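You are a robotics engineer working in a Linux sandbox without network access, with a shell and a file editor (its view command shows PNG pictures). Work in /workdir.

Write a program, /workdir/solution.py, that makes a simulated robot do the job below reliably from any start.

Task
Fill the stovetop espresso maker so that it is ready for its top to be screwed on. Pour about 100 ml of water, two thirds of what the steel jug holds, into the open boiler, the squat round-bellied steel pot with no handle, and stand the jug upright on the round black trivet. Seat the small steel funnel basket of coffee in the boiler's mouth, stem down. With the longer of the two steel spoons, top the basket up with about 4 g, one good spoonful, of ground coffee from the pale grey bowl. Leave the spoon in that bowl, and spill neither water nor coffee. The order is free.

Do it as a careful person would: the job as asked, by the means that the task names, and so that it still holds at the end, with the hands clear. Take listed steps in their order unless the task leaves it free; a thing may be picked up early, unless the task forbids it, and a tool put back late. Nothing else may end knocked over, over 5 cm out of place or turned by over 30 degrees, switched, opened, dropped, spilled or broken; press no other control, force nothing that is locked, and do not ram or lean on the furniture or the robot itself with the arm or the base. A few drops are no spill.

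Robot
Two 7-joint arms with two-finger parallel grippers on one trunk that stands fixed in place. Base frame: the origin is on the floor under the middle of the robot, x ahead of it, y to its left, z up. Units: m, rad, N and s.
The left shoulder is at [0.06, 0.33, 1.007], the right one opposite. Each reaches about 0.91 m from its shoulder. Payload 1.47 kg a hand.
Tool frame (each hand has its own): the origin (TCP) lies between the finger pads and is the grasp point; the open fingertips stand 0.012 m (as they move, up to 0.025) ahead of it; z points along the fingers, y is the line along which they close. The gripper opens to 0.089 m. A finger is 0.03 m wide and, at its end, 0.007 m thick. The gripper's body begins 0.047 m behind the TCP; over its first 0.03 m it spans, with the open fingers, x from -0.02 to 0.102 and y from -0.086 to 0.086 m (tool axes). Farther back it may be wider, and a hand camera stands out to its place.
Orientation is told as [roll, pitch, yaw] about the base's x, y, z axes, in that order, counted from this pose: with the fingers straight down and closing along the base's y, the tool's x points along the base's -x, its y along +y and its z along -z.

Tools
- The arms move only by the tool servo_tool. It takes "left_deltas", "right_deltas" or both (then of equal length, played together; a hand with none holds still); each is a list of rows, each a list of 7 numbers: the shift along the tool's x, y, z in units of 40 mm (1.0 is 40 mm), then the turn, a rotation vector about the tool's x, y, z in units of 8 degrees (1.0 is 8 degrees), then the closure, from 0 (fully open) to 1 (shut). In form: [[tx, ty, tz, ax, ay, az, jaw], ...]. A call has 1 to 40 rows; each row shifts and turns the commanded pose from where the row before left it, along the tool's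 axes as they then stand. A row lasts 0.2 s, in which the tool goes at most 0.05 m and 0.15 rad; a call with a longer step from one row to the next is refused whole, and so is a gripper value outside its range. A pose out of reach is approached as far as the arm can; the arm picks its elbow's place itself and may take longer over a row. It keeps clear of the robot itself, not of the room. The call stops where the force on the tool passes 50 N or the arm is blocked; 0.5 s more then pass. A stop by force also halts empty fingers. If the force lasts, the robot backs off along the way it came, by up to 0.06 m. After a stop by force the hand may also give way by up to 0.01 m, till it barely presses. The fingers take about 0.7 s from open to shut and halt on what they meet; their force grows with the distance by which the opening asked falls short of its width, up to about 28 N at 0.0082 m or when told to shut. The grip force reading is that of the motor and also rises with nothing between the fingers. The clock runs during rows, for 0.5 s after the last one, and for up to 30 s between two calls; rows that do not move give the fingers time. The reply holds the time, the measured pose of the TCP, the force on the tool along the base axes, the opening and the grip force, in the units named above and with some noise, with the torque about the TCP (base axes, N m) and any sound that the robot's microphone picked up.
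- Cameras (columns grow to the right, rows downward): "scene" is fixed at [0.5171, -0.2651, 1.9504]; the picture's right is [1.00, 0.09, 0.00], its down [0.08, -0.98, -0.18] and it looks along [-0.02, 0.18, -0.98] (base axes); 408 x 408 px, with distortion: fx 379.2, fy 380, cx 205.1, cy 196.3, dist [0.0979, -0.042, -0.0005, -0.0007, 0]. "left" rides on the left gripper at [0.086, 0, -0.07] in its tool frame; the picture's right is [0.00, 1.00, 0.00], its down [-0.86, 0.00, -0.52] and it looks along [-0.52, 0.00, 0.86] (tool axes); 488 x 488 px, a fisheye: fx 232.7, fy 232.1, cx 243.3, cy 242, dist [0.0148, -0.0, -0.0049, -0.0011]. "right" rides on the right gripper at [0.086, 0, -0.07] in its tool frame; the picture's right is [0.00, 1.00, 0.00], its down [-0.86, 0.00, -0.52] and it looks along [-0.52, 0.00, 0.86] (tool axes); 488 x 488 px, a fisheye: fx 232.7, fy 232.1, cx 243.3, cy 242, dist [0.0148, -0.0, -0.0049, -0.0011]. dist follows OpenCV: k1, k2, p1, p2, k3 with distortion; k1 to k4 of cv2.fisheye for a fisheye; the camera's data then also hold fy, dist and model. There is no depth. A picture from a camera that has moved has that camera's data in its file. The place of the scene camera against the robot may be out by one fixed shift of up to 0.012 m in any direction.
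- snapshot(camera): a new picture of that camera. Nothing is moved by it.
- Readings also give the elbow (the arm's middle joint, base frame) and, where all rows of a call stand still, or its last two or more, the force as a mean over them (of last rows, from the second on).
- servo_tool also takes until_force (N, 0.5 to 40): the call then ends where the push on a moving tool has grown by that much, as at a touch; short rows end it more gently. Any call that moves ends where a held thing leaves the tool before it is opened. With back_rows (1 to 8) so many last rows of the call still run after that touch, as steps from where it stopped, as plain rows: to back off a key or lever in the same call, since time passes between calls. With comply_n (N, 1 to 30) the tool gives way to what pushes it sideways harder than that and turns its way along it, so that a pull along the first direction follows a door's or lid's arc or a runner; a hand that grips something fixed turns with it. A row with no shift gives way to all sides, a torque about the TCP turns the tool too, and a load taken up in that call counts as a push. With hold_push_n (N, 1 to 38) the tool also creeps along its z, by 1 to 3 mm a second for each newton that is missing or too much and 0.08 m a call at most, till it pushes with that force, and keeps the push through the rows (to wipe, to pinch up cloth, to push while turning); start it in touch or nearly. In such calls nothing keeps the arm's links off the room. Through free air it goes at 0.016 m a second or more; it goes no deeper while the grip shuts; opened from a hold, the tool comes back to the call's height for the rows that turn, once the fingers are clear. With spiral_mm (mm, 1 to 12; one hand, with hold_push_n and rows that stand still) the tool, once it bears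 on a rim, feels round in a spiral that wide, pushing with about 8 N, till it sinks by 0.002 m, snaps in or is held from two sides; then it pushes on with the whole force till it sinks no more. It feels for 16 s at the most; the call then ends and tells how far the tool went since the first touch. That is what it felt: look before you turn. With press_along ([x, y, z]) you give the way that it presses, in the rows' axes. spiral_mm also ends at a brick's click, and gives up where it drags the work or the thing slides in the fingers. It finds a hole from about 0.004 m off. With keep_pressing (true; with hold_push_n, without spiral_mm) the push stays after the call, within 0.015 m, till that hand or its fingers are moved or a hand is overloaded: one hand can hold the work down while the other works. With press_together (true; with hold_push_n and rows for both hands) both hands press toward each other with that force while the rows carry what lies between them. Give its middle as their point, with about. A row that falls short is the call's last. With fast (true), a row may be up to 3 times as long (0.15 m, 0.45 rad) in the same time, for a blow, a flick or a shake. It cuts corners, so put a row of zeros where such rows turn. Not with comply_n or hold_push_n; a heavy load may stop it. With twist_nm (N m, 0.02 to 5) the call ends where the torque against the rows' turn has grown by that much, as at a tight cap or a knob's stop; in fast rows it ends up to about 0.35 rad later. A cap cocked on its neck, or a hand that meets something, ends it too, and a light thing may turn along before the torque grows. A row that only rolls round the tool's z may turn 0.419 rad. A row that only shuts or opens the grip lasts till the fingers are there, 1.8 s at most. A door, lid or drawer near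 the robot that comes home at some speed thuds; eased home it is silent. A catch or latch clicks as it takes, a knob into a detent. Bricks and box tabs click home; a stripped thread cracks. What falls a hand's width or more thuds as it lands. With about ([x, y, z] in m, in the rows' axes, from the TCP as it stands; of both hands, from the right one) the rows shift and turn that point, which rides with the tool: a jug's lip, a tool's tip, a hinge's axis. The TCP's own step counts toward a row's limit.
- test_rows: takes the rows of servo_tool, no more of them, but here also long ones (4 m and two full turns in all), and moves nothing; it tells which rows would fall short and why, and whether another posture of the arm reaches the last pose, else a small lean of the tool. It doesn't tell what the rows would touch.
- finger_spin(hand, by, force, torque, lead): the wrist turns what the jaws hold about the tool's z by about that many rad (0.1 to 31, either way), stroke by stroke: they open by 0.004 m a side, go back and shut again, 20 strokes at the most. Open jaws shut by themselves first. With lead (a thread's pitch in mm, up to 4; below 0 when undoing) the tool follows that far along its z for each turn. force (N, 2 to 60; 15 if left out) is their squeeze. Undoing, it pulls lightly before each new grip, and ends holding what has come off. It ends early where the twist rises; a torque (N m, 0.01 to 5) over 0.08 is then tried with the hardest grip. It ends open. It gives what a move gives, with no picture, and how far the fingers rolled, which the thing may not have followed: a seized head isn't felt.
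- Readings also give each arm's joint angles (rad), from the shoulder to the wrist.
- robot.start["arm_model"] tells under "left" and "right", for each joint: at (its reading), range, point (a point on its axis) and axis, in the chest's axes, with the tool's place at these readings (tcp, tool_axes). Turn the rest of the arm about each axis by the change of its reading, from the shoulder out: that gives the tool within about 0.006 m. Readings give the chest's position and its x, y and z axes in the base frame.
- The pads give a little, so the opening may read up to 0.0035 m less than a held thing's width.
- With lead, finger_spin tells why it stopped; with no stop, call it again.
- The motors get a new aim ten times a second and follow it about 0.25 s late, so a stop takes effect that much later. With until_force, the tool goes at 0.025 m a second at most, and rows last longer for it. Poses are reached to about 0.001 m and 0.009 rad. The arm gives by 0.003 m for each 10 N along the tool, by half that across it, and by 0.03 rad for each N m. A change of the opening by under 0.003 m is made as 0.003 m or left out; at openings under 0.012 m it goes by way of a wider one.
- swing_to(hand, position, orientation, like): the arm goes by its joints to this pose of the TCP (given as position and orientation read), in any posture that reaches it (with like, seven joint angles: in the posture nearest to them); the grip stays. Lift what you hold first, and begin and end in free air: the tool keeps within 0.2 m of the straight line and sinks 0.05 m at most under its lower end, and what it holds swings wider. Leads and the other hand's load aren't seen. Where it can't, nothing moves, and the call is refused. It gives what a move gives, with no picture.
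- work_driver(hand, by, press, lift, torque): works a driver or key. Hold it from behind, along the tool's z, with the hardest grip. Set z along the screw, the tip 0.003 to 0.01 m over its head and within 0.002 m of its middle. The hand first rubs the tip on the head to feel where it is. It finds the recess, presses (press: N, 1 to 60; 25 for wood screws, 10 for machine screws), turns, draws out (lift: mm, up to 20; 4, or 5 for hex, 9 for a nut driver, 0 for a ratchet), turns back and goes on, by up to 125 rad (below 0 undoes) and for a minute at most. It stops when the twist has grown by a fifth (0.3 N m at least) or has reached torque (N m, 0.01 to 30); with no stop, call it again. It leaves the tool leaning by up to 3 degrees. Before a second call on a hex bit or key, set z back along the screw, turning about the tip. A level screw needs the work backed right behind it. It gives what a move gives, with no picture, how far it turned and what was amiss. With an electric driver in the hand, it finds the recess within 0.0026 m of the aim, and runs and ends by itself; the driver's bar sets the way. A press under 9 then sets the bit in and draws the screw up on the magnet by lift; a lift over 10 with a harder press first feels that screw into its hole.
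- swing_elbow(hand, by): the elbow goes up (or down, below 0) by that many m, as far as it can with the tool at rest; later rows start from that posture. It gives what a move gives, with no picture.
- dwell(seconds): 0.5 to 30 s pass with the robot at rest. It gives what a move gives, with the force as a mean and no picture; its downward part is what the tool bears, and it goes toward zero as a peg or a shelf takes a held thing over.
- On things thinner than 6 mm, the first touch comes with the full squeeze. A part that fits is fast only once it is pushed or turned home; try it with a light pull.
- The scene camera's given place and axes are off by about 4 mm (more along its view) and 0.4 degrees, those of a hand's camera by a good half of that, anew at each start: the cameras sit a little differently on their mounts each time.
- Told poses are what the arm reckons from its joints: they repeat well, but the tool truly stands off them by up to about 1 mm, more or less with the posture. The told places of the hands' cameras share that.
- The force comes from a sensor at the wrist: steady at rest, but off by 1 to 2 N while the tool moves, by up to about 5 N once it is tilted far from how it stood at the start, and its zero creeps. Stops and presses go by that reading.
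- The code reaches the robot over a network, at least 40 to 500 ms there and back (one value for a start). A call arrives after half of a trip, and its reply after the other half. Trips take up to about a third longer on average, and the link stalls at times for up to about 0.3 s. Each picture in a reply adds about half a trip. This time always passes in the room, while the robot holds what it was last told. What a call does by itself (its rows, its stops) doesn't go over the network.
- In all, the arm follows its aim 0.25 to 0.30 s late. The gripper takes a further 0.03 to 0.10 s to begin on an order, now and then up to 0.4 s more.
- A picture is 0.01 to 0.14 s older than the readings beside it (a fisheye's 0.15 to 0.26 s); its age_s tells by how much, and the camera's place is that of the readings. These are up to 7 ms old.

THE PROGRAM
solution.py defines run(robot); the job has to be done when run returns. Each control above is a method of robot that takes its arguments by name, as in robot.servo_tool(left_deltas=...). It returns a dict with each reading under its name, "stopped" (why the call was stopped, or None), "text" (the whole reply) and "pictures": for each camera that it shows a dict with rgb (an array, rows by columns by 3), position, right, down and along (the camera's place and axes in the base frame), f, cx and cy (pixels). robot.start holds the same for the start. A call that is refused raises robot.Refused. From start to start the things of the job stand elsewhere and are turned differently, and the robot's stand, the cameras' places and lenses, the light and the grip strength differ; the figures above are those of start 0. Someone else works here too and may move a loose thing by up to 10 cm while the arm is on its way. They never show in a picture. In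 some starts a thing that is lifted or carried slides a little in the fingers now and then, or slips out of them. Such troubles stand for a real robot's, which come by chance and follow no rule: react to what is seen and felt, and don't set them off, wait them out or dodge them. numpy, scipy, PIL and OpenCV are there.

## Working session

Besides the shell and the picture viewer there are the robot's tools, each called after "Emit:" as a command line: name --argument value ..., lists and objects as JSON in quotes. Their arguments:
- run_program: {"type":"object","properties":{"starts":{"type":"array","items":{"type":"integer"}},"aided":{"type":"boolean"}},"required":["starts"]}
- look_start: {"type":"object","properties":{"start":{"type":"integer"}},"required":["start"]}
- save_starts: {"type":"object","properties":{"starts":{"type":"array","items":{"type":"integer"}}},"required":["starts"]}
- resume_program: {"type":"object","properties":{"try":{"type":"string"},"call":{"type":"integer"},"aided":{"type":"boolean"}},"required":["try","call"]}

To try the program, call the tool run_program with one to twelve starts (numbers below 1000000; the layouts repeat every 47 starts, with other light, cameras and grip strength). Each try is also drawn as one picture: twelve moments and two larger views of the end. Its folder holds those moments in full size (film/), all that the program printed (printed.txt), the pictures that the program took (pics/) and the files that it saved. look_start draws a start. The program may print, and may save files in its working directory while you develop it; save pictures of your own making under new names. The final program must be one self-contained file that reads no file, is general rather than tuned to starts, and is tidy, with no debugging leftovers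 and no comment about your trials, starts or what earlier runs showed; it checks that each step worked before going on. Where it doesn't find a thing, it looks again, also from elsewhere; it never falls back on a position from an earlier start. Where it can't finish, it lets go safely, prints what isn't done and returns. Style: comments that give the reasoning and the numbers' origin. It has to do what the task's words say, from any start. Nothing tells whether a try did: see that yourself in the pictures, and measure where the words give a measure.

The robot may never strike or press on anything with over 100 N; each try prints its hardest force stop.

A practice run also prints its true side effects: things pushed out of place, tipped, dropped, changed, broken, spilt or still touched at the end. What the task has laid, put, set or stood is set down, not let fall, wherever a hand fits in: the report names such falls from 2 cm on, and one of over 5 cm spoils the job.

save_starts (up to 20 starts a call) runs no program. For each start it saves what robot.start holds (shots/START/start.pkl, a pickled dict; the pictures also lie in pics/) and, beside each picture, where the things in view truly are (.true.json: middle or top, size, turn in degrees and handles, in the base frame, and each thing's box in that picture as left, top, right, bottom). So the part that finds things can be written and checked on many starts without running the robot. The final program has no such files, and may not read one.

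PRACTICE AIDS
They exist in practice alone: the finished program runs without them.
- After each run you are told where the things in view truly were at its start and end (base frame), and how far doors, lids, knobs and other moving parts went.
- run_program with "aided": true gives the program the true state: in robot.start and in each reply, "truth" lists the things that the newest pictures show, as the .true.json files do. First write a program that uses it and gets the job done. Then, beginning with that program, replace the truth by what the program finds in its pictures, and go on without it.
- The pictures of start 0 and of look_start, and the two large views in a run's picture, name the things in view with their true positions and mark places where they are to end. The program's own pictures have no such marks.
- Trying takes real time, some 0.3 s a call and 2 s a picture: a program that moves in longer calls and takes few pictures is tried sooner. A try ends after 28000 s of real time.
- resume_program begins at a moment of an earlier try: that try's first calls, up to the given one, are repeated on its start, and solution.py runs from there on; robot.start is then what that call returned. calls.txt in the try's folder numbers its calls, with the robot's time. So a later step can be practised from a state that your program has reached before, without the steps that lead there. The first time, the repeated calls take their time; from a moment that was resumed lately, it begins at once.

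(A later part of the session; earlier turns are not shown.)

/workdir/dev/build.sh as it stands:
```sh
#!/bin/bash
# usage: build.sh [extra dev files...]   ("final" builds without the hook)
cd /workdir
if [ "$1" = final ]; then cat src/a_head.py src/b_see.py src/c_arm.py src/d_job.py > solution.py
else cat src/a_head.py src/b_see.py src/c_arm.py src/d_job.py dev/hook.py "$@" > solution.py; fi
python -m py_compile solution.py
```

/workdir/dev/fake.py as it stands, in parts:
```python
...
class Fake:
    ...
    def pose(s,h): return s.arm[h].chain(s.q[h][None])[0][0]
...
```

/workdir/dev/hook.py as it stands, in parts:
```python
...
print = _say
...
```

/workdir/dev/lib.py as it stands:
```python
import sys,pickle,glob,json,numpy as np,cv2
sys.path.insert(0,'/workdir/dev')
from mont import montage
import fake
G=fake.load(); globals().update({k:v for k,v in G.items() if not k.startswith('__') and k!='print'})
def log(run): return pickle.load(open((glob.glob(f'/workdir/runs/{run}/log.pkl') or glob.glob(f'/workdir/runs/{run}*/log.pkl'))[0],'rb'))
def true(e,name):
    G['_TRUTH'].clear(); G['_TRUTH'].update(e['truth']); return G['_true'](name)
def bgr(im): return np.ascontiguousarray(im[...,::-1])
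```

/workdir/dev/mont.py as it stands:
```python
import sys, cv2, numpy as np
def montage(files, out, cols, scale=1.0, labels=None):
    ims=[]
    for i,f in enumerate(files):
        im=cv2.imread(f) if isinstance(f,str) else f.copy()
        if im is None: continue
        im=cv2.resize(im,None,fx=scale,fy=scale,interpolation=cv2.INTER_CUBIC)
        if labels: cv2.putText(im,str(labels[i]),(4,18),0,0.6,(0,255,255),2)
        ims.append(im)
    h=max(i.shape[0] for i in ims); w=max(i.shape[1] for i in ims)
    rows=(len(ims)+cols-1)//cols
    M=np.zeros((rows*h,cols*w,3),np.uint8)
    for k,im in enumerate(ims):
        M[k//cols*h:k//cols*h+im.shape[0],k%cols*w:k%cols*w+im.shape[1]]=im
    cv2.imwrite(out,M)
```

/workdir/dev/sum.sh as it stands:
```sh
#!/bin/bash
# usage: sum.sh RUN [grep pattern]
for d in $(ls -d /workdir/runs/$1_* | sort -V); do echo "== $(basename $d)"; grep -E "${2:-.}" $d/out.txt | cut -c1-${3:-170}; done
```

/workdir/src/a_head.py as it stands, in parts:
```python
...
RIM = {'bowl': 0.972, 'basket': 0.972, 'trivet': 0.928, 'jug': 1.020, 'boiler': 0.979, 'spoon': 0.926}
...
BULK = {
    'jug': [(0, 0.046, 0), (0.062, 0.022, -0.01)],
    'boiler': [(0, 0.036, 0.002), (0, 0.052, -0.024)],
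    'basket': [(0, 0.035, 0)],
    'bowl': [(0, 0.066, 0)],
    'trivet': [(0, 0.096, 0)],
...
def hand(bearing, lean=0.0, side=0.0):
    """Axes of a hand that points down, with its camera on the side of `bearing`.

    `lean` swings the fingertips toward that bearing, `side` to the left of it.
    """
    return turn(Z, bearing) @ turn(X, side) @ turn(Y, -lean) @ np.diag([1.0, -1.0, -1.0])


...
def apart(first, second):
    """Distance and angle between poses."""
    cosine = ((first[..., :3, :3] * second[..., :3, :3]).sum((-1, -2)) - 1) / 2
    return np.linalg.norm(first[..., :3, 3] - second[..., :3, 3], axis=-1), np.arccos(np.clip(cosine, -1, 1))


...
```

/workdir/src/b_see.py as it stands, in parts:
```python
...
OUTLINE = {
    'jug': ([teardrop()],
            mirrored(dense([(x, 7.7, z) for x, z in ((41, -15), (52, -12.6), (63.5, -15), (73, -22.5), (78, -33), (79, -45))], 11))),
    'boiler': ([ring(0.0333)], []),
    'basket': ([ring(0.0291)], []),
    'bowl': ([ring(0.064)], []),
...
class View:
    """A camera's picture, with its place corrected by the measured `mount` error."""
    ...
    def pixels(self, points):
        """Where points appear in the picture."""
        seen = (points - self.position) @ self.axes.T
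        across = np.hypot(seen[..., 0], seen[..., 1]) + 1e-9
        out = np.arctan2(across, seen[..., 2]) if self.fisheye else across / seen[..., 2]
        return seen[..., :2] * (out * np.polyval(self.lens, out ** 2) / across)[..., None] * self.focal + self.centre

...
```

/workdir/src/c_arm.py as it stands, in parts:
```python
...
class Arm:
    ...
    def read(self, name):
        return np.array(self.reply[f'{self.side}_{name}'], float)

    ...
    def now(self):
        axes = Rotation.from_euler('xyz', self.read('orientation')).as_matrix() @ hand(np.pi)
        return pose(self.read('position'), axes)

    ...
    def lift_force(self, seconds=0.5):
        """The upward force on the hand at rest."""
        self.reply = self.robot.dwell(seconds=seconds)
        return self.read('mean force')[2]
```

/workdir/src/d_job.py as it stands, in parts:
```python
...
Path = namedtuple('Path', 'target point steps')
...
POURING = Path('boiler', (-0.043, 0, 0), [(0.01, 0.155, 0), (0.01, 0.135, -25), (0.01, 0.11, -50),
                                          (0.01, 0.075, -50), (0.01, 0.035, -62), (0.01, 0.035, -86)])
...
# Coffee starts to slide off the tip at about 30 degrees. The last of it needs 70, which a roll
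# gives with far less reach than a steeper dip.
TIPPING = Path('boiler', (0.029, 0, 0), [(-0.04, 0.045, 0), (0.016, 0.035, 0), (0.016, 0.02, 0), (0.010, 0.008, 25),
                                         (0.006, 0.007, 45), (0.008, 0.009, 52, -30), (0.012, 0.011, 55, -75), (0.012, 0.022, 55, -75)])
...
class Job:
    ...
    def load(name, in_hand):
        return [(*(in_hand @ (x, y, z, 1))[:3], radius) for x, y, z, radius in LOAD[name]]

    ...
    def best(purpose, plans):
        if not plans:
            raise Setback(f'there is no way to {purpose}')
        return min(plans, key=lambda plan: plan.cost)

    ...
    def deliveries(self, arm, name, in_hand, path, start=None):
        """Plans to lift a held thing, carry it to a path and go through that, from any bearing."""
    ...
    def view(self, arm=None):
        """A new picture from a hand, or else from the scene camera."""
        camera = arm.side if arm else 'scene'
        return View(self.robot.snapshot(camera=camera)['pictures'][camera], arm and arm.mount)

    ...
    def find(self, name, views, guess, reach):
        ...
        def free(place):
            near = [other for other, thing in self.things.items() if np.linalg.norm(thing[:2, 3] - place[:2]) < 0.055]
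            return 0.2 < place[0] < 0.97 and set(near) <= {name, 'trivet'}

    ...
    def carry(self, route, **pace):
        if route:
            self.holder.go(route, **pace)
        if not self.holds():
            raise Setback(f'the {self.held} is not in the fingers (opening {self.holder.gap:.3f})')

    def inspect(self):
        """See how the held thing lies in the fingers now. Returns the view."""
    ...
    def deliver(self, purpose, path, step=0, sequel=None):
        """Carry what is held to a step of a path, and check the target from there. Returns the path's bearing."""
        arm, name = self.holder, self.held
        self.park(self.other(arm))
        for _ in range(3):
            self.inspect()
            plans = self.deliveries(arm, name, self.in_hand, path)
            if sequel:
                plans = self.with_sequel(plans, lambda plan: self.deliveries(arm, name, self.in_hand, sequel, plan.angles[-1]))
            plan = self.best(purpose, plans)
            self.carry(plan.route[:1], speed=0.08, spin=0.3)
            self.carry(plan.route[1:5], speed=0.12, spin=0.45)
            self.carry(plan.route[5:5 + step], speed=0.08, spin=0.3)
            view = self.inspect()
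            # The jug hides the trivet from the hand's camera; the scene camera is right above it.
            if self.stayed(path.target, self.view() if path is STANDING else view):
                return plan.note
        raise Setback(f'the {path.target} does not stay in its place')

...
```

```bash
cd /workdir; cat > tmp/x.py <<'E'
import sys; sys.path.insert(0,'/workdir/dev')
from lib import *
L=log('051')
ims=[];lab=[]
for e in L:
    if e.get('n') in (68,72,75,79,84,92,94,97) and 'in_hand' in e:
        v=View(e['pic']); im=cv2.resize(bgr(v.rgb),None,fx=2,fy=2,interpolation=cv2.INTER_CUBIC)
        r=e['reply']; now=pose(np.array(r['left_position']),Rotation.from_euler('xyz',r['left_orientation']).as_matrix()@hand(np.pi))
        F=now@e['in_hand'][2]
        for line in sum(OUTLINE['spoon'],[]):
            p=v.pixels(line@F[:3,:3].T+F[:3,3])*2+0.5
            for q in p[::2]: cv2.circle(im,tuple(int(x) for x in q),1,(0,255,0),-1)
        ims.append(im[250:750,338:638]); lab.append(e['n'])
montage(ims,'tmp/m.png',4,1.0,lab)
E
python tmp/x.py; grep -h 'inspect.*spoon' runs/04[0-7]*/out.txt | cut -c1-140 | head -30
```

```text
  inspect 29 scoop/deliver/inspect spoon (0.46) change 2.7mm 6.8d gap 0.0072 err [-5.   1.9  2. ] tilt 6.8/1
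  inspect 32 scoop/deliver/inspect spoon (0.37) change 0.0mm 0.0d gap 0.0072 err [-5.   2.5  2.8] tilt 0.3/8
  inspect 35 scoop/heap/inspect spoon (0.38) change 0.0mm 0.0d gap 0.0072 err [-4.9  2.5  2.9] tilt 0.2/8
  inspect 36 _run_module_as_main/deliver/inspect spoon (0.39) change 0.0mm 0.0d gap 0.0072 err [-4.3  2.5  2.2] tilt 0.2/8
  inspect 39 _run_module_as_main/deliver/inspect spoon (0.50) change 0.0mm 0.0d gap 0.0072 err [-5.3  2.8  2.5] tilt 0.4/7
  inspect 40 _run_module_as_main/heap/inspect spoon (0.51) change 0.0mm 0.0d gap 0.0072 err [-5.3  2.8  2.5] tilt 0.4/7
  inspect 29 scoop/deliver/inspect spoon (0.44) change 0.0mm 0.0d gap 0.0072 err [-0.6  0.6 -1.1] tilt 0.0/0
  inspect 32 scoop/deliver/inspect spoon (0.34) change 0.0mm 0.0d gap 0.0072 err [-1.   0.8 -1.8] tilt 0.1/0
  inspect 35 scoop/heap/inspect spoon (0.39) change 0.0mm 0.0d gap 0.0072 err [-1.7  1.2 -1.4] tilt 0.1/1
  inspect 36 _run_module_as_main/deliver/inspect spoon (0.39) change 0.0mm 0.0d gap 0.0072 err [-1.7  1.2 -1.4] tilt 0.1/1
  inspect 39 _run_module_as_main/deliver/inspect spoon (0.39) change 0.0mm 0.0d gap 0.0072 err [-1.6  0.4 -1.3] tilt 0.2/1
  inspect 80 scoop/deliver/inspect spoon (0.44) change 0.0mm 0.0d gap 0.0077 err [-0.1  0.3 -0.8] tilt 0.1/0
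  inspect 83 scoop/deliver/inspect spoon (0.37) change 0.0mm 0.0d gap 0.0077 err [ 0.3  1.1 -0.7] tilt 0.2/4
  inspect 86 scoop/heap/inspect spoon (0.38) change 4.7mm 2.2d gap 0.0072 err [-1.3  0.4 -1. ] tilt 2.2/6
  inspect 87 _run_module_as_main/deliver/inspect spoon (0.38) change 0.0mm 0.0d gap 0.0072 err [-1.3  0.4 -1. ] tilt 2.2/6
  inspect 90 _run_module_as_main/deliver/inspect spoon (0.41) change 0.0mm 0.0d gap 0.0072 err [-1.3  1.1 -0. ] tilt 0.2/7
  inspect 29 scoop/deliver/inspect spoon (0.44) change 0.0mm 0.0d gap 0.0072 err [-0.8 -0.6 -0.3] tilt 0.0/4
  inspect 32 scoop/deliver/inspect spoon (0.24) change 0.0mm 0.0d gap 0.0072 err [-0.1  0.3 -0.9] tilt 0.2/3
  inspect 35 scoop/heap/inspect spoon (0.34) change 4.9mm 4.5d gap 0.0072 err [1.2 2.1 0.9] tilt 4.4/3
  inspect 36 _run_module_as_main/deliver/inspect spoon (0.36) change 0.0mm 0.0d gap 0.0072 err [1.2 2.1 0.9] tilt 4.4/3
  inspect 39 _run_module_as_main/deliver/inspect spoon (0.47) change 0.0mm 0.0d gap 0.0072 err [1.4 2.1 1.5] tilt 0.3/8
  inspect 40 _run_module_as_main/heap/inspect spoon (0.47) change 0.0mm 0.0d gap 0.0072 err [0.6 2.3 0.9] tilt 0.3/8
```

View /workdir/tmp/m.png

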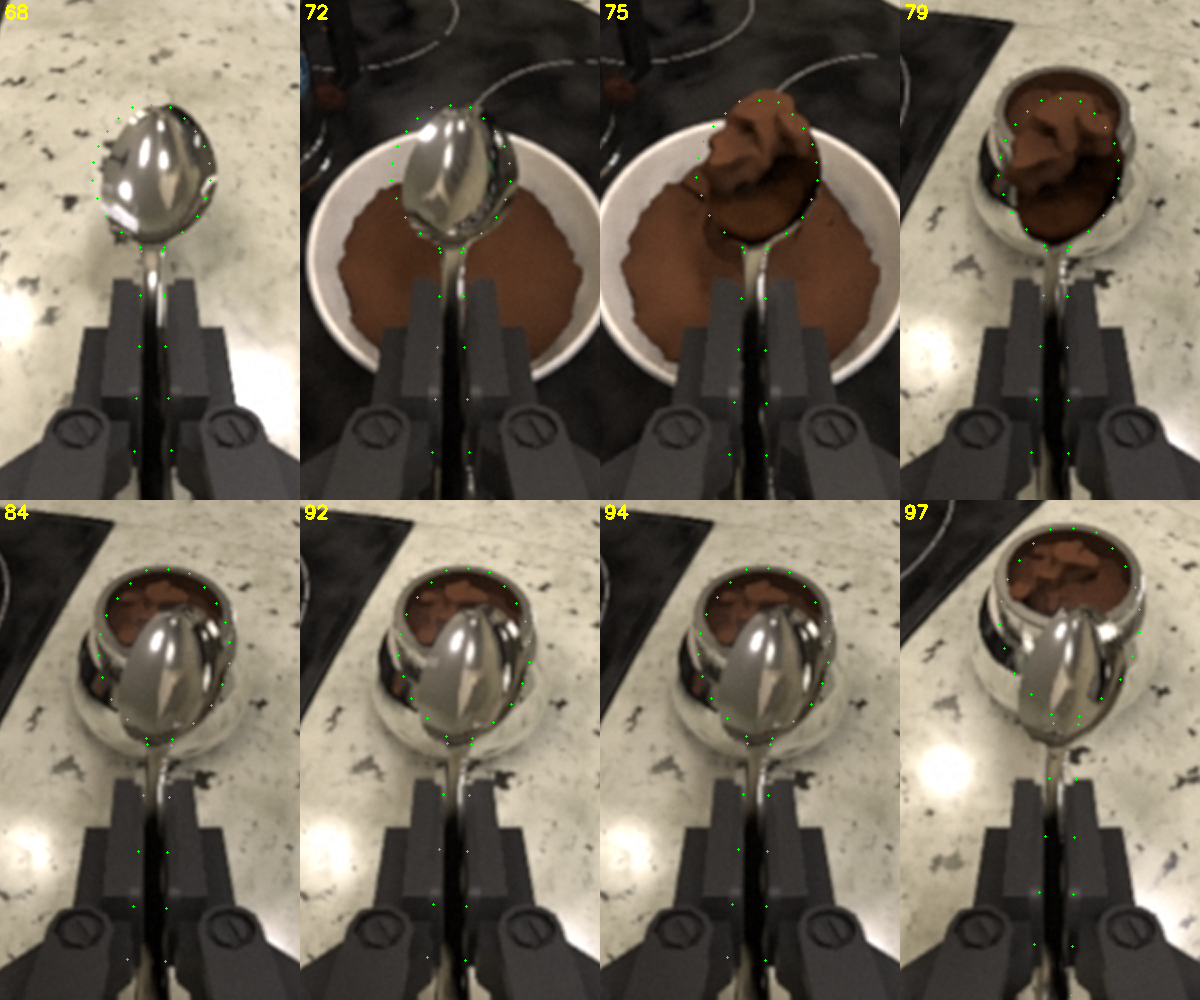

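```bash
cd /workdir; for d in $(ls -d runs/0[2-4]*_* | sort -V); do if grep -q 'inspect.*spoon' $d/out.txt 2>/dev/null; then echo -n "$(basename $d): "; grep 'inspect.*spoon' $d/out.txt | sed -E 's/.*change ([0-9.]+)mm ([0-9.]+)d gap ([0-9.]+).*tilt ([0-9.]+)\/([0-9]+).*/\1|\5/; s/.*change ([0-9.]+)mm.*/\1/' | tr '\n' ' '; grep -c 'spoon is not in the fingers' $d/out.txt; fi; done
```

```text
036_start2: 3.0|5 2.9|5 20.9|4 13.7|4 30.7|25 1.9|25 3.1|2 0.3|2 0.9|1 0
036_start7: 3.8|3 0.9|2 2.3|3 0.7|3 5.9|7 0.9|7 1.0|3 0.3|3 7.7|7 0
036_start22: 3.3|1 0.6|1 6.3|3 0.2|3 3.7|7 0.6|7 3.4|6 0.4|6 0.8|5 0
045_start4: 0.0|0 0.0|0 0.0|1 0.0|1 0.0|1 0
045_start5: 0.0|0 0.0|4 4.7|6 0.0|6 0.0|7 0
045_start6: 0.0|4 0.0|3 4.9|3 0.0|3 0.0|8 0.0|8 0
045_start12: 2.7|1 0.0|8 0.0|8 0.0|8 0.0|7 0.0|7 0
```

```bash
cd /workdir; cat > tmp/x.py <<'E'
import sys; sys.path.insert(0,'/workdir/dev')
from lib import *
import os
for d in sorted(glob.glob('/workdir/runs/0[2-5]*_*')):
    if not os.path.exists(d+'/log.pkl'): continue
    L=pickle.load(open(d+'/log.pkl','rb')); out=[];first=None
    for e in L:
        if 'in_hand' in e and e['in_hand'][0]=='spoon' and 'spoon' in e.get('fresh',[]):
            t=e['truth']['spoon']; r=e['reply']; s=e['cam']
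            if s+'_position' not in r or 'centre' not in t: continue
            now=pose(np.array(r[s+'_position']),Rotation.from_euler('xyz',r[s+'_orientation']).as_matrix()@hand(np.pi))
            c=(np.array(t['centre'])-now[:3,3])@now[:3,:3]*1000
            if first is None or np.linalg.norm(c-first)>25: first=c; out.append('*')
            out.append('%d,%d,%d'%tuple(np.round(c-first)))
    if out: print(os.path.basename(d),' '.join(out))
E
python tmp/x.py
```

```text
036_start2 * 0,0,0 -2,0,-1 -2,0,0 -2,0,0 0,-1,0 0,-1,0 -1,0,-1 0,0,-1 -1,-1,-1
036_start22 * 0,0,0 0,0,0 0,1,0 1,1,-1 0,0,-1 0,1,-2 -1,1,-1 0,1,0 0,0,0
036_start7 * 0,0,0 0,0,0 0,0,0 0,0,0 -1,1,0 -1,1,0 0,1,0 0,0,0 0,0,0
045_start12 * 0,0,0 0,-1,-1 0,-1,-1 -1,-1,0 0,-1,-1 0,-1,-1
045_start4 * 0,0,0 0,0,1 1,-1,0 1,-1,0 1,0,0
045_start5 * 0,0,0 0,-1,0 -3,0,-3 -3,0,-3 -3,0,-4
045_start6 * 0,0,0 -1,-1,1 0,0,0 0,0,0 0,0,0 1,-1,0
051_start21 * 0,0,0 -1,0,0 -2,1,0 -1,1,0 -1,1,0 -1,1,0 -1,2,0 -1,2,0 -1,2,0 0,1,0
```

```bash
cd /workdir; grep -l -i 'dump' dev/*.py; for f in dev/r[1-9].py dev/r1[0-2].py; do echo "## $f"; head -c 700 $f; done | head -120
```

```text
dev/base.py
dev/data.py
dev/e9.py
dev/hook.py
dev/v2.py
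## dev/r1.py

def _run(robot):
    robot.start.setdefault('arm_model', _MODEL)
    job = Job(robot); arm = job.right; arm.jaw = 1.0
    print(robot.start['text'][:900])
    for i in range(14):
        r = robot.servo_tool(right_deltas=[[0, 0, -0.15, 0, 0, 0, 1]])
        print(i, r['time'], r['right_position'], r['right_finger_gap'], r['right_finger_force'], r['right_contact_force'], r['stopped'], [t['centre'] for t in r.get('truth') or [] if 'jug' in t['name']])
        if r['stopped']: print(r['text']); break
## dev/r2.py

def _run(robot):
    job = Job(robot)
    for n in BULK: job.things[n] = _true(n)
    arm = job.right; job.park(job.left)
    jug = job.things['jug']; h = bearing_of(jug[:, 0])
    for lean, back, z in ((55, 0.10, 0.97), (70, 0.08, 0.96)):
        opts = []
        for s in (1, -1):
            axes = hand(h + s * np.pi / 2, lean * DEG)
            P = pose(np.r_[jug[:2, 3] + 0.02 * jug[:2, 0], z] - back * axes[:, 2], axes)
            opts.append(Option(0, [shifted(P, (1.14 - P[2, 3]) * Z), P]))
        try:
            plan = job.reach('side', arm, opts)
        except Setback as e: print(e); continue
        arm.go(plan.route[1:]); job.view(arm)
        arm.go([shifted(arm.now, 0.1 * Z)]## dev/r3.py

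def _show(r, tag=''):
    print(tag, r['time'], r['right_position'], r['right_finger_gap'], r['right_finger_force'], r['right_contact_force'], r['stopped'], [(t['centre'], t['yaw'], t['tilt']) for t in r.get('truth') or [] if 'jug' in t['name']])
def _run(robot):
    job = Job(robot)
    for n in BULK: job.things[n] = _true(n)
    arm = job.right; job.park(job.left)
    job.lift_jug()
    h = bearing_of(arm.now[:, 0])
    low = at_height(arm.now, JUG_GRIP_HEIGHT + 0.008)
    arm.go([low], speed=0.05)
    arm.go([pose(low[:3, 3], hand(-150 * DEG))])
    arm.go([at_height(arm.now, JUG_GRIP_HEIGHT + 0.0005)], speed=0.02)
    arm.grip(0); job.rise(arm); job.view(arm)
    J = job.things['jug'] =## dev/r4.py

def _show(r, tag='', h='left'):
    print(tag, r['time'], r[h+'_position'], r[h+'_finger_gap'], r[h+'_finger_force'], r[h+'_contact_force'], r['stopped'], [(t['centre'], t['yaw'], t['tilt']) for t in r.get('truth') or [] if 'jug' in t['name']])
def _run(robot):
    job = _resumed(robot)
    arm = job.left; job.park(job.right)
    J = job.things['jug']; opts = []
    for s in (1, -1):
        for lean in (75, 68):
            axes = hand(bearing_of(J[:, 0]) + s * np.pi / 2, lean * DEG)
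            P = pose(np.r_[J[:2, 3] - 0.003 * J[:2, 0], 0.975], axes); B = shifted(P, -0.07 * axes[:, 2])
            opts.append(Option(0, [at_height(B, 1.14), B, P]))
    plan = job.reach('side', arm, opts, ## dev/r5.py

def _show(r, tag='', h='right'):
    print(tag, r['time'], r[h+'_position'], r[h+'_finger_gap'], r[h+'_contact_force'][2], r['stopped'], [(t['centre'], t['yaw'], t['tilt']) for t in r.get('truth') or [] if 'jug' in t['name']])
def _run(robot):
    job = _resumed(robot)
    arm = job.right; job.park(job.left)
    job.lift_jug(); P = arm.now; _show(arm.reply)
    for d in ((0, 0, 0.09), (0.0, -0.08, 0.1), (0, 0.05, 0.1), (0, 0, 0.09), (0, 0, -0.019)):
        arm.move([shifted(P, d)], speed=0.1); _show(arm.reply)
        if arm.reply['stopped']: arm.lift_force(2); _show(arm.reply); return
    arm.grip(0)
## dev/r6.py

def _show(r, tag='', h='left', n='jug'):
    print(tag, r['time'], r[h+'_position'], r[h+'_finger_gap'], r[h+'_contact_force'][2], r['stopped'], [(t['centre'], t['yaw'], t['tilt']) for t in r.get('truth') or [] if n in t['name']])
def _run(robot):
    job = _resumed(robot)
    arm = job.left; job.park(job.right)
    J = job.things['jug']; opts = []
    for s in (1, -1):
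        for lean in (75, 68):
            axes = hand(bearing_of(J[:, 0]) + s * np.pi / 2, lean * DEG)
            P = pose(np.r_[J[:2, 3] - 0.003 * J[:2, 0], 0.978], axes); B = shifted(P, -0.07 * axes[:, 2])
            opts.append(Option(0, [at_height(B, 1.14), B, P]))
    plan = job.reach('side', arm, opts, touching=['jug## dev/r7.py

def _run(robot):
    job = _resumed(robot); arm = job.left; arm.jaw = 1; P = shifted(arm.now, 0.02 * Z); last = None
    for i in range(24):
        arm.move([shifted(P, (0, -0.06 * (i % 2), 0))], speed=0.08); r = arm.reply; t = _TRUTH['spoon']
        rel = (np.array(t['centre']) - arm.now[:3, 3]) * 1000
        if last is None or np.abs(rel - last).max() > 1.8 or i == 23: print(i, r['time'], r['left_finger_gap'], rel.round(0), t['yaw'], t['tilt'], r['stopped']); last = rel
        if r['stopped']: break
## dev/r8.py

def _st(arm):
    t = _TRUTH['spoon']
    return f"gap {arm.gap:.4f} rel {((np.array(t['centre']) - arm.now[:3, 3]) @ arm.now[:3, :3] * 1000).round(0)} yaw {t['yaw']} tilt {t['tilt']} ft {t['foot_top_z']}"
def _run(robot):
    global SPOON_GRIP_BACK
    job = _resumed(robot); arm = job.right; job.park(job.left)
    for back, lean, off in ((0.095, 30, 0.003), (0.095, 30, 0.0015), (0.08, 30, 0.003), (0.065, 30, 0.003), (0.065, 12, 0.003), (0.05, 30, 0.003), (0.065, 30, -0.003)):
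        SPOON_GRIP_BACK = back; job.things['spoon'] = _true('spoon')
        grip = shifted(job.spoon_grip(0, lean * DEG), off * Y); down = job.things['spoon'] @ grip
        if arm.now[2, 3] > 1.1: job.reach('spoon',## dev/r9.py
_LOUD=True; _QUIET=True
def _run(robot):
    job = _resumed(robot); arm = job.right; arm.jaw = 1.0
    t = _TRUTH['steel milk jug']; print(t['tilt'], arm.now[2, 3])
    P = shifted(arm.now, (0.04, -0.17, 0.0)); P = at_height(P, 1.09); arm.move([at_height(arm.now, 1.09), P]); job.view(arm)
    s = np.sign(P[:3, 1] @ heading(t['yaw'] * DEG))
    for a in (40, 80, 110): arm.move([P @ pose((0, 0, 0), turn(Z, -s * a * DEG))], spin=0.3); print(_TRUTH['steel milk jug']['tilt'])
    arm.lift_force(5); job.view(arm)
## dev/r10.py
_LOUD=True
def _run(robot):
    job=_resumed(robot); arm=job.left; arm.jaw=1.0
    def rel(tag=''):
        robot.snapshot(camera='left'); t=_TRUTH[_NAMES['basket']]
        print(tag,_T[0], arm.now[:3,3].round(4), t['centre'],'tilt', t['tilt'], 'gap', arm.gap)
        return np.array(t['centre'])
    arm.go([pose(arm.now[:3,3],levelled(arm.now[:3,:3]))],speed=0.05,spin=0.2); c=rel('level')
    arm.go([shifted(arm.now,np.array([0.5973,0.173,0.990])-c)],speed=0.05); c=rel('centred')
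    print(arm.feel(shifted(arm.now,-0.03*Z),2)); rel('touch')
```

```bash
cd /workdir; cp src/d_job.py dev/d_job_v5.py; python - <<'E'
p='src/d_job.py'; s=open(p).read()
s=s.replace("""# gives with far less reach than a steeper dip.
TIPPING = Path('boiler', (0.029, 0, 0), [(-0.04, 0.045, 0),""","""# gives with far less reach than a steeper dip. From the first step, head and basket are seen apart.
TIPPING = Path('boiler', (0.029, 0, 0), [(-0.1, 0.04, 0),""")
s=s.replace("""        view = self.inspect()
        head = self.holder.now @ self.in_hand
""","""        view = self.view(self.holder)
        head = self.holder.now @ self.in_hand
""")
s=s.replace("""            return 0.2 < place[0] < 0.97 and set(near) <= {name, 'trivet'}""","""            # The shorter spoon lies with the cups, beyond the left edge of this area.
            return 0.2 < place[0] < 0.97 and abs(place[1]) < 0.55 and set(near) <= {name, 'trivet'}""")
open(p,'w').write(s)
E
cat > dev/r15.py <<'E'

_pour0 = Job.pour
def _pour_dump(self):
    _pour0(self)
    self.things['spot'] = pose((*self.origin[:2, 3], RIM['boiler'] + 0.02)); BULK['spot'] = []
    path = Path('spot', POURING.point, POURING.steps + [(0.01, 0.035, -112)])
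    plan = self.best('dump', self.deliveries(self.right, 'jug', self.in_hand, path))
    self.carry(plan.route[:5], speed=0.12, spin=0.45); self.carry(plan.route[5:], speed=0.1, spin=0.3); self.right.lift_force(4)
    self.carry(plan.route[:3:-1], speed=0.1, spin=0.5); del self.things['spot']
Job.pour = _pour_dump
E
python - <<'E'
import json,glob
import numpy as np
P={}
for f in sorted(glob.glob('/workdir/shots/*/*scene*.true.json')+glob.glob('/workdir/shots/*/pics/*scene*.true.json')):
    d=json.load(open(f)); d=d if isinstance(d,list) else d.get('things',d)
    for t in d:
        c=t.get('centre',t.get('top',t.get('middle')))
        P.setdefault(t['name'],[]).append(c)
for k,v in P.items():
    v=np.array(v); print(k,len(v),v.min(0),v.max(0))
E
dev/build.sh dev/r15.py; timeout 500 python dev/fake.py 0 2 21 2>&1 | tail -8
```

```text
steel milk jug 39 [ 0.319 -0.354  0.965] [0.526 0.072 0.965]
espresso maker boiler 39 [ 0.336 -0.071  0.944] [0.597 0.374 0.945]
trivet 48 [ 0.559 -0.42   0.919] [ 0.722 -0.24   0.928]
coffee funnel basket 39 [ 0.306 -0.019  0.941] [0.565 0.431 0.941]
moka pot 39 [ 0.336 -0.071  0.914] [0.598 0.374 0.915]
spoon 39 [ 0.609 -0.149  0.921] [0.853 0.135 0.921]
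cereal bowl 39 [0.609 0.067 0.942] [0.838 0.333 0.942]
oven temperature dial 5 [ 0.375 -0.02   0.802] [0.375 0.08  0.802]
oven mode dial 1 [0.375 0.32  0.802] [0.375 0.32  0.802]
sponge 1 [ 0.61  -0.58   0.926] [ 0.61  -0.58   0.926]
prog:1462: UserWarning: Gimbal lock detected. Setting third angle to zero since it is not possible to uniquely determine all angles.
0  robot 371s pics 45 cpu 6s turns 1 moves 0 [] []
2  robot 380s pics 45 cpu 8s turns 0 moves 1 [] []
21  robot 413s pics 48 cpu 6s turns 1 moves 1 [] ['move the spoon: cost 2.56']
```

Emit:
run_program --starts '[1,3,8,13,17]' --aided true

```text
start 1: the program ran to its end; ended at 175 s after 105 calls; force stops 0; side effects: frothing jug is still touched; picture: runs/052_start1/film.png
truly, at the start (base frame, m): steel milk jug middle [0.407, -0.163, 0.965], turned -68.0 degrees; espresso maker boiler middle [0.415, 0.137, 0.944], turned -46.0 degrees; trivet top [0.662, -0.316, 0.928], turned 116.0 degrees; coffee funnel basket middle [0.381, -0.019, 0.941], turned -84.0 degrees; moka pot top [0.415, 0.137, 0.914], turned -46.0 degrees; spoon middle [0.714, -0.006, 0.921], turned -72.0 degrees; cereal bowl middle [0.746, 0.282, 0.942], turned -175.0 degrees; trivet middle [0.662, -0.316, 0.919], turned 116.0 degrees
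truly, at the end (base frame, m): steel milk jug middle [0.373, 0.08, 1.076], turned -119.0 degrees; espresso maker boiler middle [0.415, 0.137, 0.944], turned -46.0 degrees; trivet top [0.662, -0.316, 0.928], turned 116.0 degrees; coffee funnel basket middle [0.381, -0.019, 0.941], turned -84.0 degrees; moka pot top [0.415, 0.137, 0.914], turned -46.0 degrees; spoon middle [0.714, -0.006, 0.921], turned -72.0 degrees; cereal bowl middle [0.746, 0.282, 0.942], turned -175.0 degrees
truly, parts that move: espresso maker lid turns from 0 (shut) to 108 (open) degrees: -0 at the start, -0 to -0 on the way, -0 at the end
IndexError: list index out of range

start 3: the program ran to its end; ended at 145 s after 86 calls; force stops 0; side effects: frothing jug is still touched; picture: runs/052_start3/film.png
truly, at the start (base frame, m): steel milk jug middle [0.418, -0.132, 0.965], turned -117.0 degrees; espresso maker boiler middle [0.528, 0.084, 0.944], turned -103.0 degrees; trivet top [0.655, -0.284, 0.928], turned 134.0 degrees; coffee funnel basket middle [0.543, 0.387, 0.941], turned -19.0 degrees; moka pot top [0.528, 0.084, 0.914], turned -103.0 degrees; spoon middle [0.697, 0.024, 0.921], turned -111.0 degrees; cereal bowl middle [0.758, 0.262, 0.942], turned -30.0 degrees
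truly, at the end (base frame, m): steel milk jug middle [0.517, 0.014, 1.078], turned -105.0 degrees; espresso maker boiler middle [0.528, 0.084, 0.944], turned -103.0 degrees; trivet top [0.655, -0.284, 0.928], turned 134.0 degrees; coffee funnel basket middle [0.543, 0.387, 0.941], turned -19.0 degrees; spoon middle [0.697, 0.024, 0.921], turned -111.0 degrees; cereal bowl middle [0.758, 0.262, 0.942], turned -30.0 degrees; trivet middle [0.655, -0.284, 0.919], turned 134.0 degrees
truly, parts that move: oven mode dial turns from 0 (shut) to 270 (open) degrees: 0 at the start, 0 to 0 on the way, 0 at the end; oven temperature dial turns from 0 (shut) to 260 (open) degrees: 0 at the start, 0 to 0 on the way, 0 at the end; espresso maker lid turns from 0 (shut) to 108 (open) degrees: -0 at the start, -0 to -0 on the way, -0 at the end; cloth cupboard drawer slides from 0 (shut) to 475 (open) mm: 0 at the start, 0 to 0 on the way, 0 at the end
IndexError: list index out of range

start 8: the program ran to its end; ended at 111 s after 52 calls; force stops 0; side effects: frothing jug tipped; frothing jug is still touched; picture: runs/052_start8/film.png
truly, at the start (base frame, m): steel milk jug middle [0.405, -0.15, 0.965], turned 48.0 degrees; espresso maker boiler middle [0.525, 0.072, 0.944], turned -108.0 degrees; trivet top [0.701, -0.253, 0.928], turned 179.0 degrees; coffee funnel basket middle [0.55, 0.267, 0.941], turned -7.0 degrees; moka pot top [0.525, 0.072, 0.914], turned -108.0 degrees; spoon middle [0.763, 0.03, 0.921], turned 151.0 degrees; cereal bowl middle [0.838, 0.333, 0.942], turned 167.0 degrees; oven temperature dial middle [0.375, 0.08, 0.802], turned to 0.0 degrees (shut 0.0, open 260.0)
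truly, at the end (base frame, m): steel milk jug middle [0.498, 0.17, 1.08], turned 107.0 degrees; espresso maker boiler middle [0.525, 0.072, 0.944], turned -108.0 degrees; trivet top [0.701, -0.253, 0.928], turned 179.0 degrees; coffee funnel basket middle [0.55, 0.267, 0.941], turned -7.0 degrees; moka pot top [0.525, 0.072, 0.914], turned -108.0 degrees; spoon middle [0.763, 0.03, 0.921], turned 151.0 degrees; cereal bowl middle [0.838, 0.333, 0.942], turned 167.0 degrees; espresso maker lid middle [0.96, 0.172, 1.029], turned to -0.0 degrees (shut 0.0, open 108.0)
truly, parts that move: oven temperature dial turns from 0 (shut) to 260 (open) degrees: 0 at the start, 0 to 0 on the way, 0 at the end; oven mode dial turns from 0 (shut) to 270 (open) degrees: 0 at the start, 0 to 0 on the way, 0 at the end; espresso maker lid turns from 0 (shut) to 108 (open) degrees: -0 at the start, -0 to -0 on the way, -0 at the end; cloth cupboard drawer slides from 0 (shut) to 475 (open) mm: 0 at the start, 0 to 0 on the way, 0 at the end

start 13: the program ran to its end; ended at 211 s after 105 calls; force stops 0; side effects: frothing jug is still touched; picture: runs/052_start13/film.png
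truly, at the start (base frame, m): steel milk jug middle [0.359, -0.131, 0.965], turned 136.0 degrees; espresso maker boiler middle [0.396, 0.11, 0.944], turned 15.0 degrees; trivet top [0.607, -0.369, 0.928], turned -64.0 degrees; coffee funnel basket middle [0.408, 0.353, 0.941], turned -62.0 degrees; moka pot top [0.396, 0.11, 0.914], turned 15.0 degrees; spoon middle [0.655, -0.13, 0.921], turned 104.0 degrees; cereal bowl middle [0.616, 0.194, 0.942], turned -100.0 degrees
truly, at the end (base frame, m): steel milk jug middle [0.386, 0.038, 1.079], turned -107.0 degrees; espresso maker boiler middle [0.396, 0.11, 0.944], turned 15.0 degrees; trivet top [0.607, -0.369, 0.928], turned -64.0 degrees; coffee funnel basket middle [0.408, 0.353, 0.941], turned -62.0 degrees; moka pot top [0.396, 0.11, 0.914], turned 15.0 degrees; spoon middle [0.655, -0.13, 0.921], turned 104.0 degrees; cereal bowl middle [0.616, 0.194, 0.942], turned -100.0 degrees
truly, parts that move: espresso maker lid turns from 0 (shut) to 108 (open) degrees: -0 at the start, -0 to -0 on the way, -0 at the end
IndexError: list index out of range

start 17: the program ran to its end; ended at 158 s after 86 calls; force stops 0; side effects: frothing jug is still touched; picture: runs/052_start17/film.png
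truly, at the start (base frame, m): steel milk jug middle [0.365, -0.215, 0.965], turned 177.0 degrees; espresso maker boiler middle [0.411, 0.11, 0.944], turned -83.0 degrees; trivet top [0.579, -0.307, 0.928], turned 110.0 degrees; coffee funnel basket middle [0.453, 0.43, 0.941], turned -104.0 degrees; moka pot top [0.411, 0.11, 0.914], turned -83.0 degrees; spoon middle [0.729, -0.021, 0.921], turned -78.0 degrees; cereal bowl middle [0.609, 0.186, 0.942], turned 102.0 degrees; trivet middle [0.579, -0.307, 0.919], turned 110.0 degrees
truly, at the end (base frame, m): steel milk jug middle [0.345, 0.082, 1.078], turned -150.0 degrees; espresso maker boiler middle [0.411, 0.11, 0.944], turned -83.0 degrees; trivet top [0.579, -0.307, 0.928], turned 110.0 degrees; coffee funnel basket middle [0.453, 0.43, 0.941], turned -104.0 degrees; moka pot top [0.411, 0.11, 0.914], turned -83.0 degrees; spoon middle [0.729, -0.021, 0.921], turned -78.0 degrees; cereal bowl middle [0.609, 0.186, 0.942], turned 102.0 degrees
truly, parts that move: espresso maker lid turns from 0 (shut) to 108 (open) degrees: -0 at the start, -0 to -0 on the way, -0 at the end
IndexError: list index out of range
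```

```bash
cd /workdir; dev/sum.sh 052 'tilt [0-9.]+ reached|kept|Setback|stopped|Error|inspect' 150 | grep -v 'deliver/inspect.*change [0-2]\.' | cut -c1-150; tail -30 runs/052_start8/out.txt | cut -c1-200
```

```text
== 052_start1
  find 48 pour/deliver/inspect boiler err 2.2,-0.1 moved 0.9 [0.65, 0.57, 0.36]
  inspect 61 _pour_dump/pour/inspect jug (0.51) change 0.7mm 0.1d gap 0.0832 err [ 1.9 -1.7 -4. ] tilt 50.1/49
  find 61 _pour_dump/pour/inspect boiler err 2.0,-0.2 moved 0.2 [0.65, 0.57, 0.23]
  inspect 65 pour/tilt_jug/inspect jug (0.48) change 1.1mm 1.6d gap 0.0832 err [ 1.4 -0.4 -2.5] tilt 71.1/71
  inspect 68 pour/tilt_jug/inspect jug (0.49) change 0.6mm 0.2d gap 0.0832 err [ 2.  -0.3 -1.7] tilt 74.5/74
tilt 74.5 reached 74.5
kept 80 weighed 74 poured 72
  inspect 83 _pour_dump/pour/inspect jug (0.51) change 0.6mm 1.8d gap 0.0832 err [ 2.4 -1.6 -4.6] tilt 50.1/49
  find 83 _pour_dump/pour/inspect boiler err 2.3,-0.4 moved 0.3 [0.63, 0.55, 0.22]
  inspect 87 pour/tilt_jug/inspect jug (0.50) change 0.6mm 1.5d gap 0.0832 err [ 1.9 -1.  -2.3] tilt 76.2/76
  inspect 90 pour/tilt_jug/inspect jug (0.51) change 0.4mm 0.4d gap 0.0832 err [ 2.1 -0.6 -2.7] tilt 79.8/79
tilt 79.4 reached 79.8
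kept 51 weighed 111 poured 105
IndexError: list index out of range
== 052_start3
  inspect 29 pour/deliver/inspect jug (0.49) change 9.3mm 4.1d gap 0.0825 err [ 1.  -0.5 -3.7] tilt 47.4/48
  find 29 pour/deliver/inspect boiler err -1.2,0.1 moved 2.0 [0.6, 0.52, 0.21]
  inspect 42 _pour_dump/pour/inspect jug (0.50) change 0.5mm 0.5d gap 0.0825 err [ 0.7 -0.8 -3.1] tilt 50.3/51
  find 42 _pour_dump/pour/inspect boiler err -1.4,0.8 moved 0.7 [0.67, 0.59, 0.27]
  inspect 46 pour/tilt_jug/inspect jug (0.47) change 0.7mm 1.5d gap 0.0825 err [ 1.1  1.  -4.1] tilt 72.7/72
  inspect 49 pour/tilt_jug/inspect jug (0.47) change 0.5mm 0.2d gap 0.0825 err [ 1.3  1.2 -4.2] tilt 74.4/73
tilt 74.5 reached 74.4
kept 81 weighed 75 poured 72
  inspect 64 _pour_dump/pour/inspect jug (0.50) change 0.9mm 1.5d gap 0.0825 err [ 0.4 -0.6 -3.8] tilt 50.5/51
  find 64 _pour_dump/pour/inspect boiler err -1.5,1.2 moved 0.4 [0.64, 0.56, 0.39]
  inspect 68 pour/tilt_jug/inspect jug (0.48) change 1.2mm 1.7d gap 0.0825 err [ 1.6  1.7 -4.3] tilt 77.5/76
  inspect 71 pour/tilt_jug/inspect jug (0.47) change 0.6mm 0.6d gap 0.0825 err [ 1.5  2.1 -3.6] tilt 79.6/78
tilt 79.3 reached 79.6
kept 51 weighed 106 poured 102
IndexError: list index out of range
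== 052_start8
Setback: the right hand fell short.
  inspect 35 pour/deliver/inspect jug (0.48) change 20.8mm 7.3d gap 0.085 err [ 0.5  0.3 -2. ] tilt 37.7/38
Setback: there is no way to pour.
Setback: there is no way to pour.
Setback: there is no way to put the jug back.
Setback: there is no way to put the jug back.
Setback: there is no way to put the jug back.
Setback: there is no way to put the jug back.
Setback: there is no way to put the jug back.
Setback: there is no way to put the jug back.
Setback: there is no way to put the jug back.
== 052_start13
  find 48 pour/deliver/inspect boiler err 0.8,-1.3 moved 2.1 [0.63, 0.55, 0.23]
  inspect 61 _pour_dump/pour/inspect jug (0.48) change 0.5mm 0.2d gap 0.0832 err [-0.5 -0.6 -1.7] tilt 50.0/51
  find 61 _pour_dump/pour/inspect boiler err 0.9,-1.2 moved 0.1 [0.66, 0.58, 0.26]
  inspect 65 pour/tilt_jug/inspect jug (0.46) change 0.6mm 1.5d gap 0.0832 err [ 0.3  0.4 -1.5] tilt 72.5/72
  inspect 68 pour/tilt_jug/inspect jug (0.48) change 0.5mm 0.7d gap 0.0832 err [ 0.2  0.5 -1.7] tilt 74.5/74
tilt 74.5 reached 74.5
kept 80 weighed 82 poured 76
  inspect 83 _pour_dump/pour/inspect jug (0.49) change 0.6mm 1.0d gap 0.0832 err [-0.  -0.5 -0.6] tilt 50.2/51
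  find 83 _pour_dump/pour/inspect boiler err 1.2,-1.1 moved 0.4 [0.65, 0.57, 0.27]
  inspect 87 pour/tilt_jug/inspect jug (0.49) change 0.9mm 0.8d gap 0.0832 err [-0.3  0.1 -2.6] tilt 76.2/76
  inspect 90 pour/tilt_jug/inspect jug (0.49) change 0.6mm 0.5d gap 0.0832 err [-0.5 -0.2 -2.8] tilt 78.0/78
tilt 78.7 reached 78.0
kept 59 weighed 104 poured 97
IndexError: list index out of range
== 052_start17
  inspect 29 pour/deliver/inspect jug (0.54) change 7.9mm 7.6d gap 0.082 err [ 1.   0.9 -2.1] tilt 47.3/47
  find 29 pour/deliver/inspect boiler err 1.3,-0.0 moved 0.7 [0.69, 0.61, 0.2]
  inspect 42 _pour_dump/pour/inspect jug (0.53) change 0.4mm 0.4d gap 0.082 err [ 0.8  0.4 -2. ] tilt 51.3/51
  find 42 _pour_dump/pour/inspect boiler err 1.4,-0.5 moved 0.5 [0.69, 0.61, 0.22]
  inspect 46 pour/tilt_jug/inspect jug (0.50) change 0.6mm 1.3d gap 0.082 err [ 0.4  0.6 -1.4] tilt 72.5/72
  inspect 49 pour/tilt_jug/inspect jug (0.50) change 0.6mm 0.4d gap 0.082 err [ 1.3  0.4 -2. ] tilt 74.7/75
tilt 74.5 reached 74.7
kept 79 weighed 66 poured 69
  inspect 64 _pour_dump/pour/inspect jug (0.53) change 0.9mm 1.1d gap 0.082 err [ 0.9  0.6 -1.6] tilt 51.3/51
  find 64 _pour_dump/pour/inspect boiler err 1.5,-0.6 moved 0.1 [0.67, 0.59, 0.35]
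  inspect 68 pour/tilt_jug/inspect jug (0.50) change 0.8mm 0.6d gap 0.082 err [ 1.3  0.7 -1.2] tilt 77.9/78
  inspect 71 pour/tilt_jug/inspect jug (0.51) change 0.8mm 0.5d gap 0.082 err [ 1.3  0.8 -1.6] tilt 82.0/81
tilt 80.5 reached 82.0
kept 41 weighed 99 poured 104
IndexError: list index out of range
  find 40 _run_module_as_main/recover/survey trivet err -1.9,3.3 [0.7, 0.62, 0.24]
  find 40 _run_module_as_main/recover/survey boiler err -302.4,197.7 [0.54, 0.46, 0.32]
  find 40 _run_module_as_main/recover/survey spoon err 1.6,-1.3 -0.3d [0.45, 0.37, 0.35]
[40 t=81] survey (19s real)
[40 t=81] recover (19s real)
[40 t=81] lift_jug (0s real)
  inspect 42 pour/deliver/inspect jug (0.48) change 0.3mm 0.5d gap 0.085 err [ 0.9  0.3 -2.5] tilt 37.8/38
Setback: there is no way to pour.
Setback: there is no way to put the jug back.
Setback: there is no way to put the jug back.
Setback: there is no way to put the jug back.
  find 47 _run_module_as_main/recover/survey bowl err 5.7,2.2 [0.61, 0.53, 0.16]
  find 47 _run_module_as_main/recover/survey basket err 0.3,0.6 [0.48, 0.4]
  find 47 _run_module_as_main/recover/survey trivet err -1.6,4.5 [0.7, 0.62, 0.25]
  find 47 _run_module_as_main/recover/survey boiler err -302.3,197.1 [0.54, 0.46, 0.32]
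  find 47 _run_module_as_main/recover/survey spoon err 1.0,-0.8 -0.0d [0.45, 0.37, 0.34]
[47 t=96] survey (19s real)
[47 t=96] recover (19s real)
Setback: there is no way to put the jug back.
  find 52 _run_module_as_main/recover/survey bowl err 5.8,1.3 [0.62, 0.54, 0.15]
  find 52 _run_module_as_main/recover/survey basket err 0.3,0.0 [0.48, 0.4]
  find 52 _run_module_as_main/recover/survey trivet err -2.0,4.3 [0.71, 0.63, 0.22]
  find 52 _run_module_as_main/recover/survey boiler err -302.8,197.0 [0.52, 0.44, 0.32]
  find 52 _run_module_as_main/recover/survey spoon err 1.0,-1.0 -0.3d [0.46, 0.37, 0.36]
[52 t=111] survey (31s real)
[52 t=111] recover (31s real)
Setback: there is no way to put the jug back.
Setback: there is no way to put the jug back.
Setback: there is no way to put the jug back.
Not done: pour the water; stand the jug on the trivet; seat the basket; top up the coffee; leave the spoon in the bowl.
```

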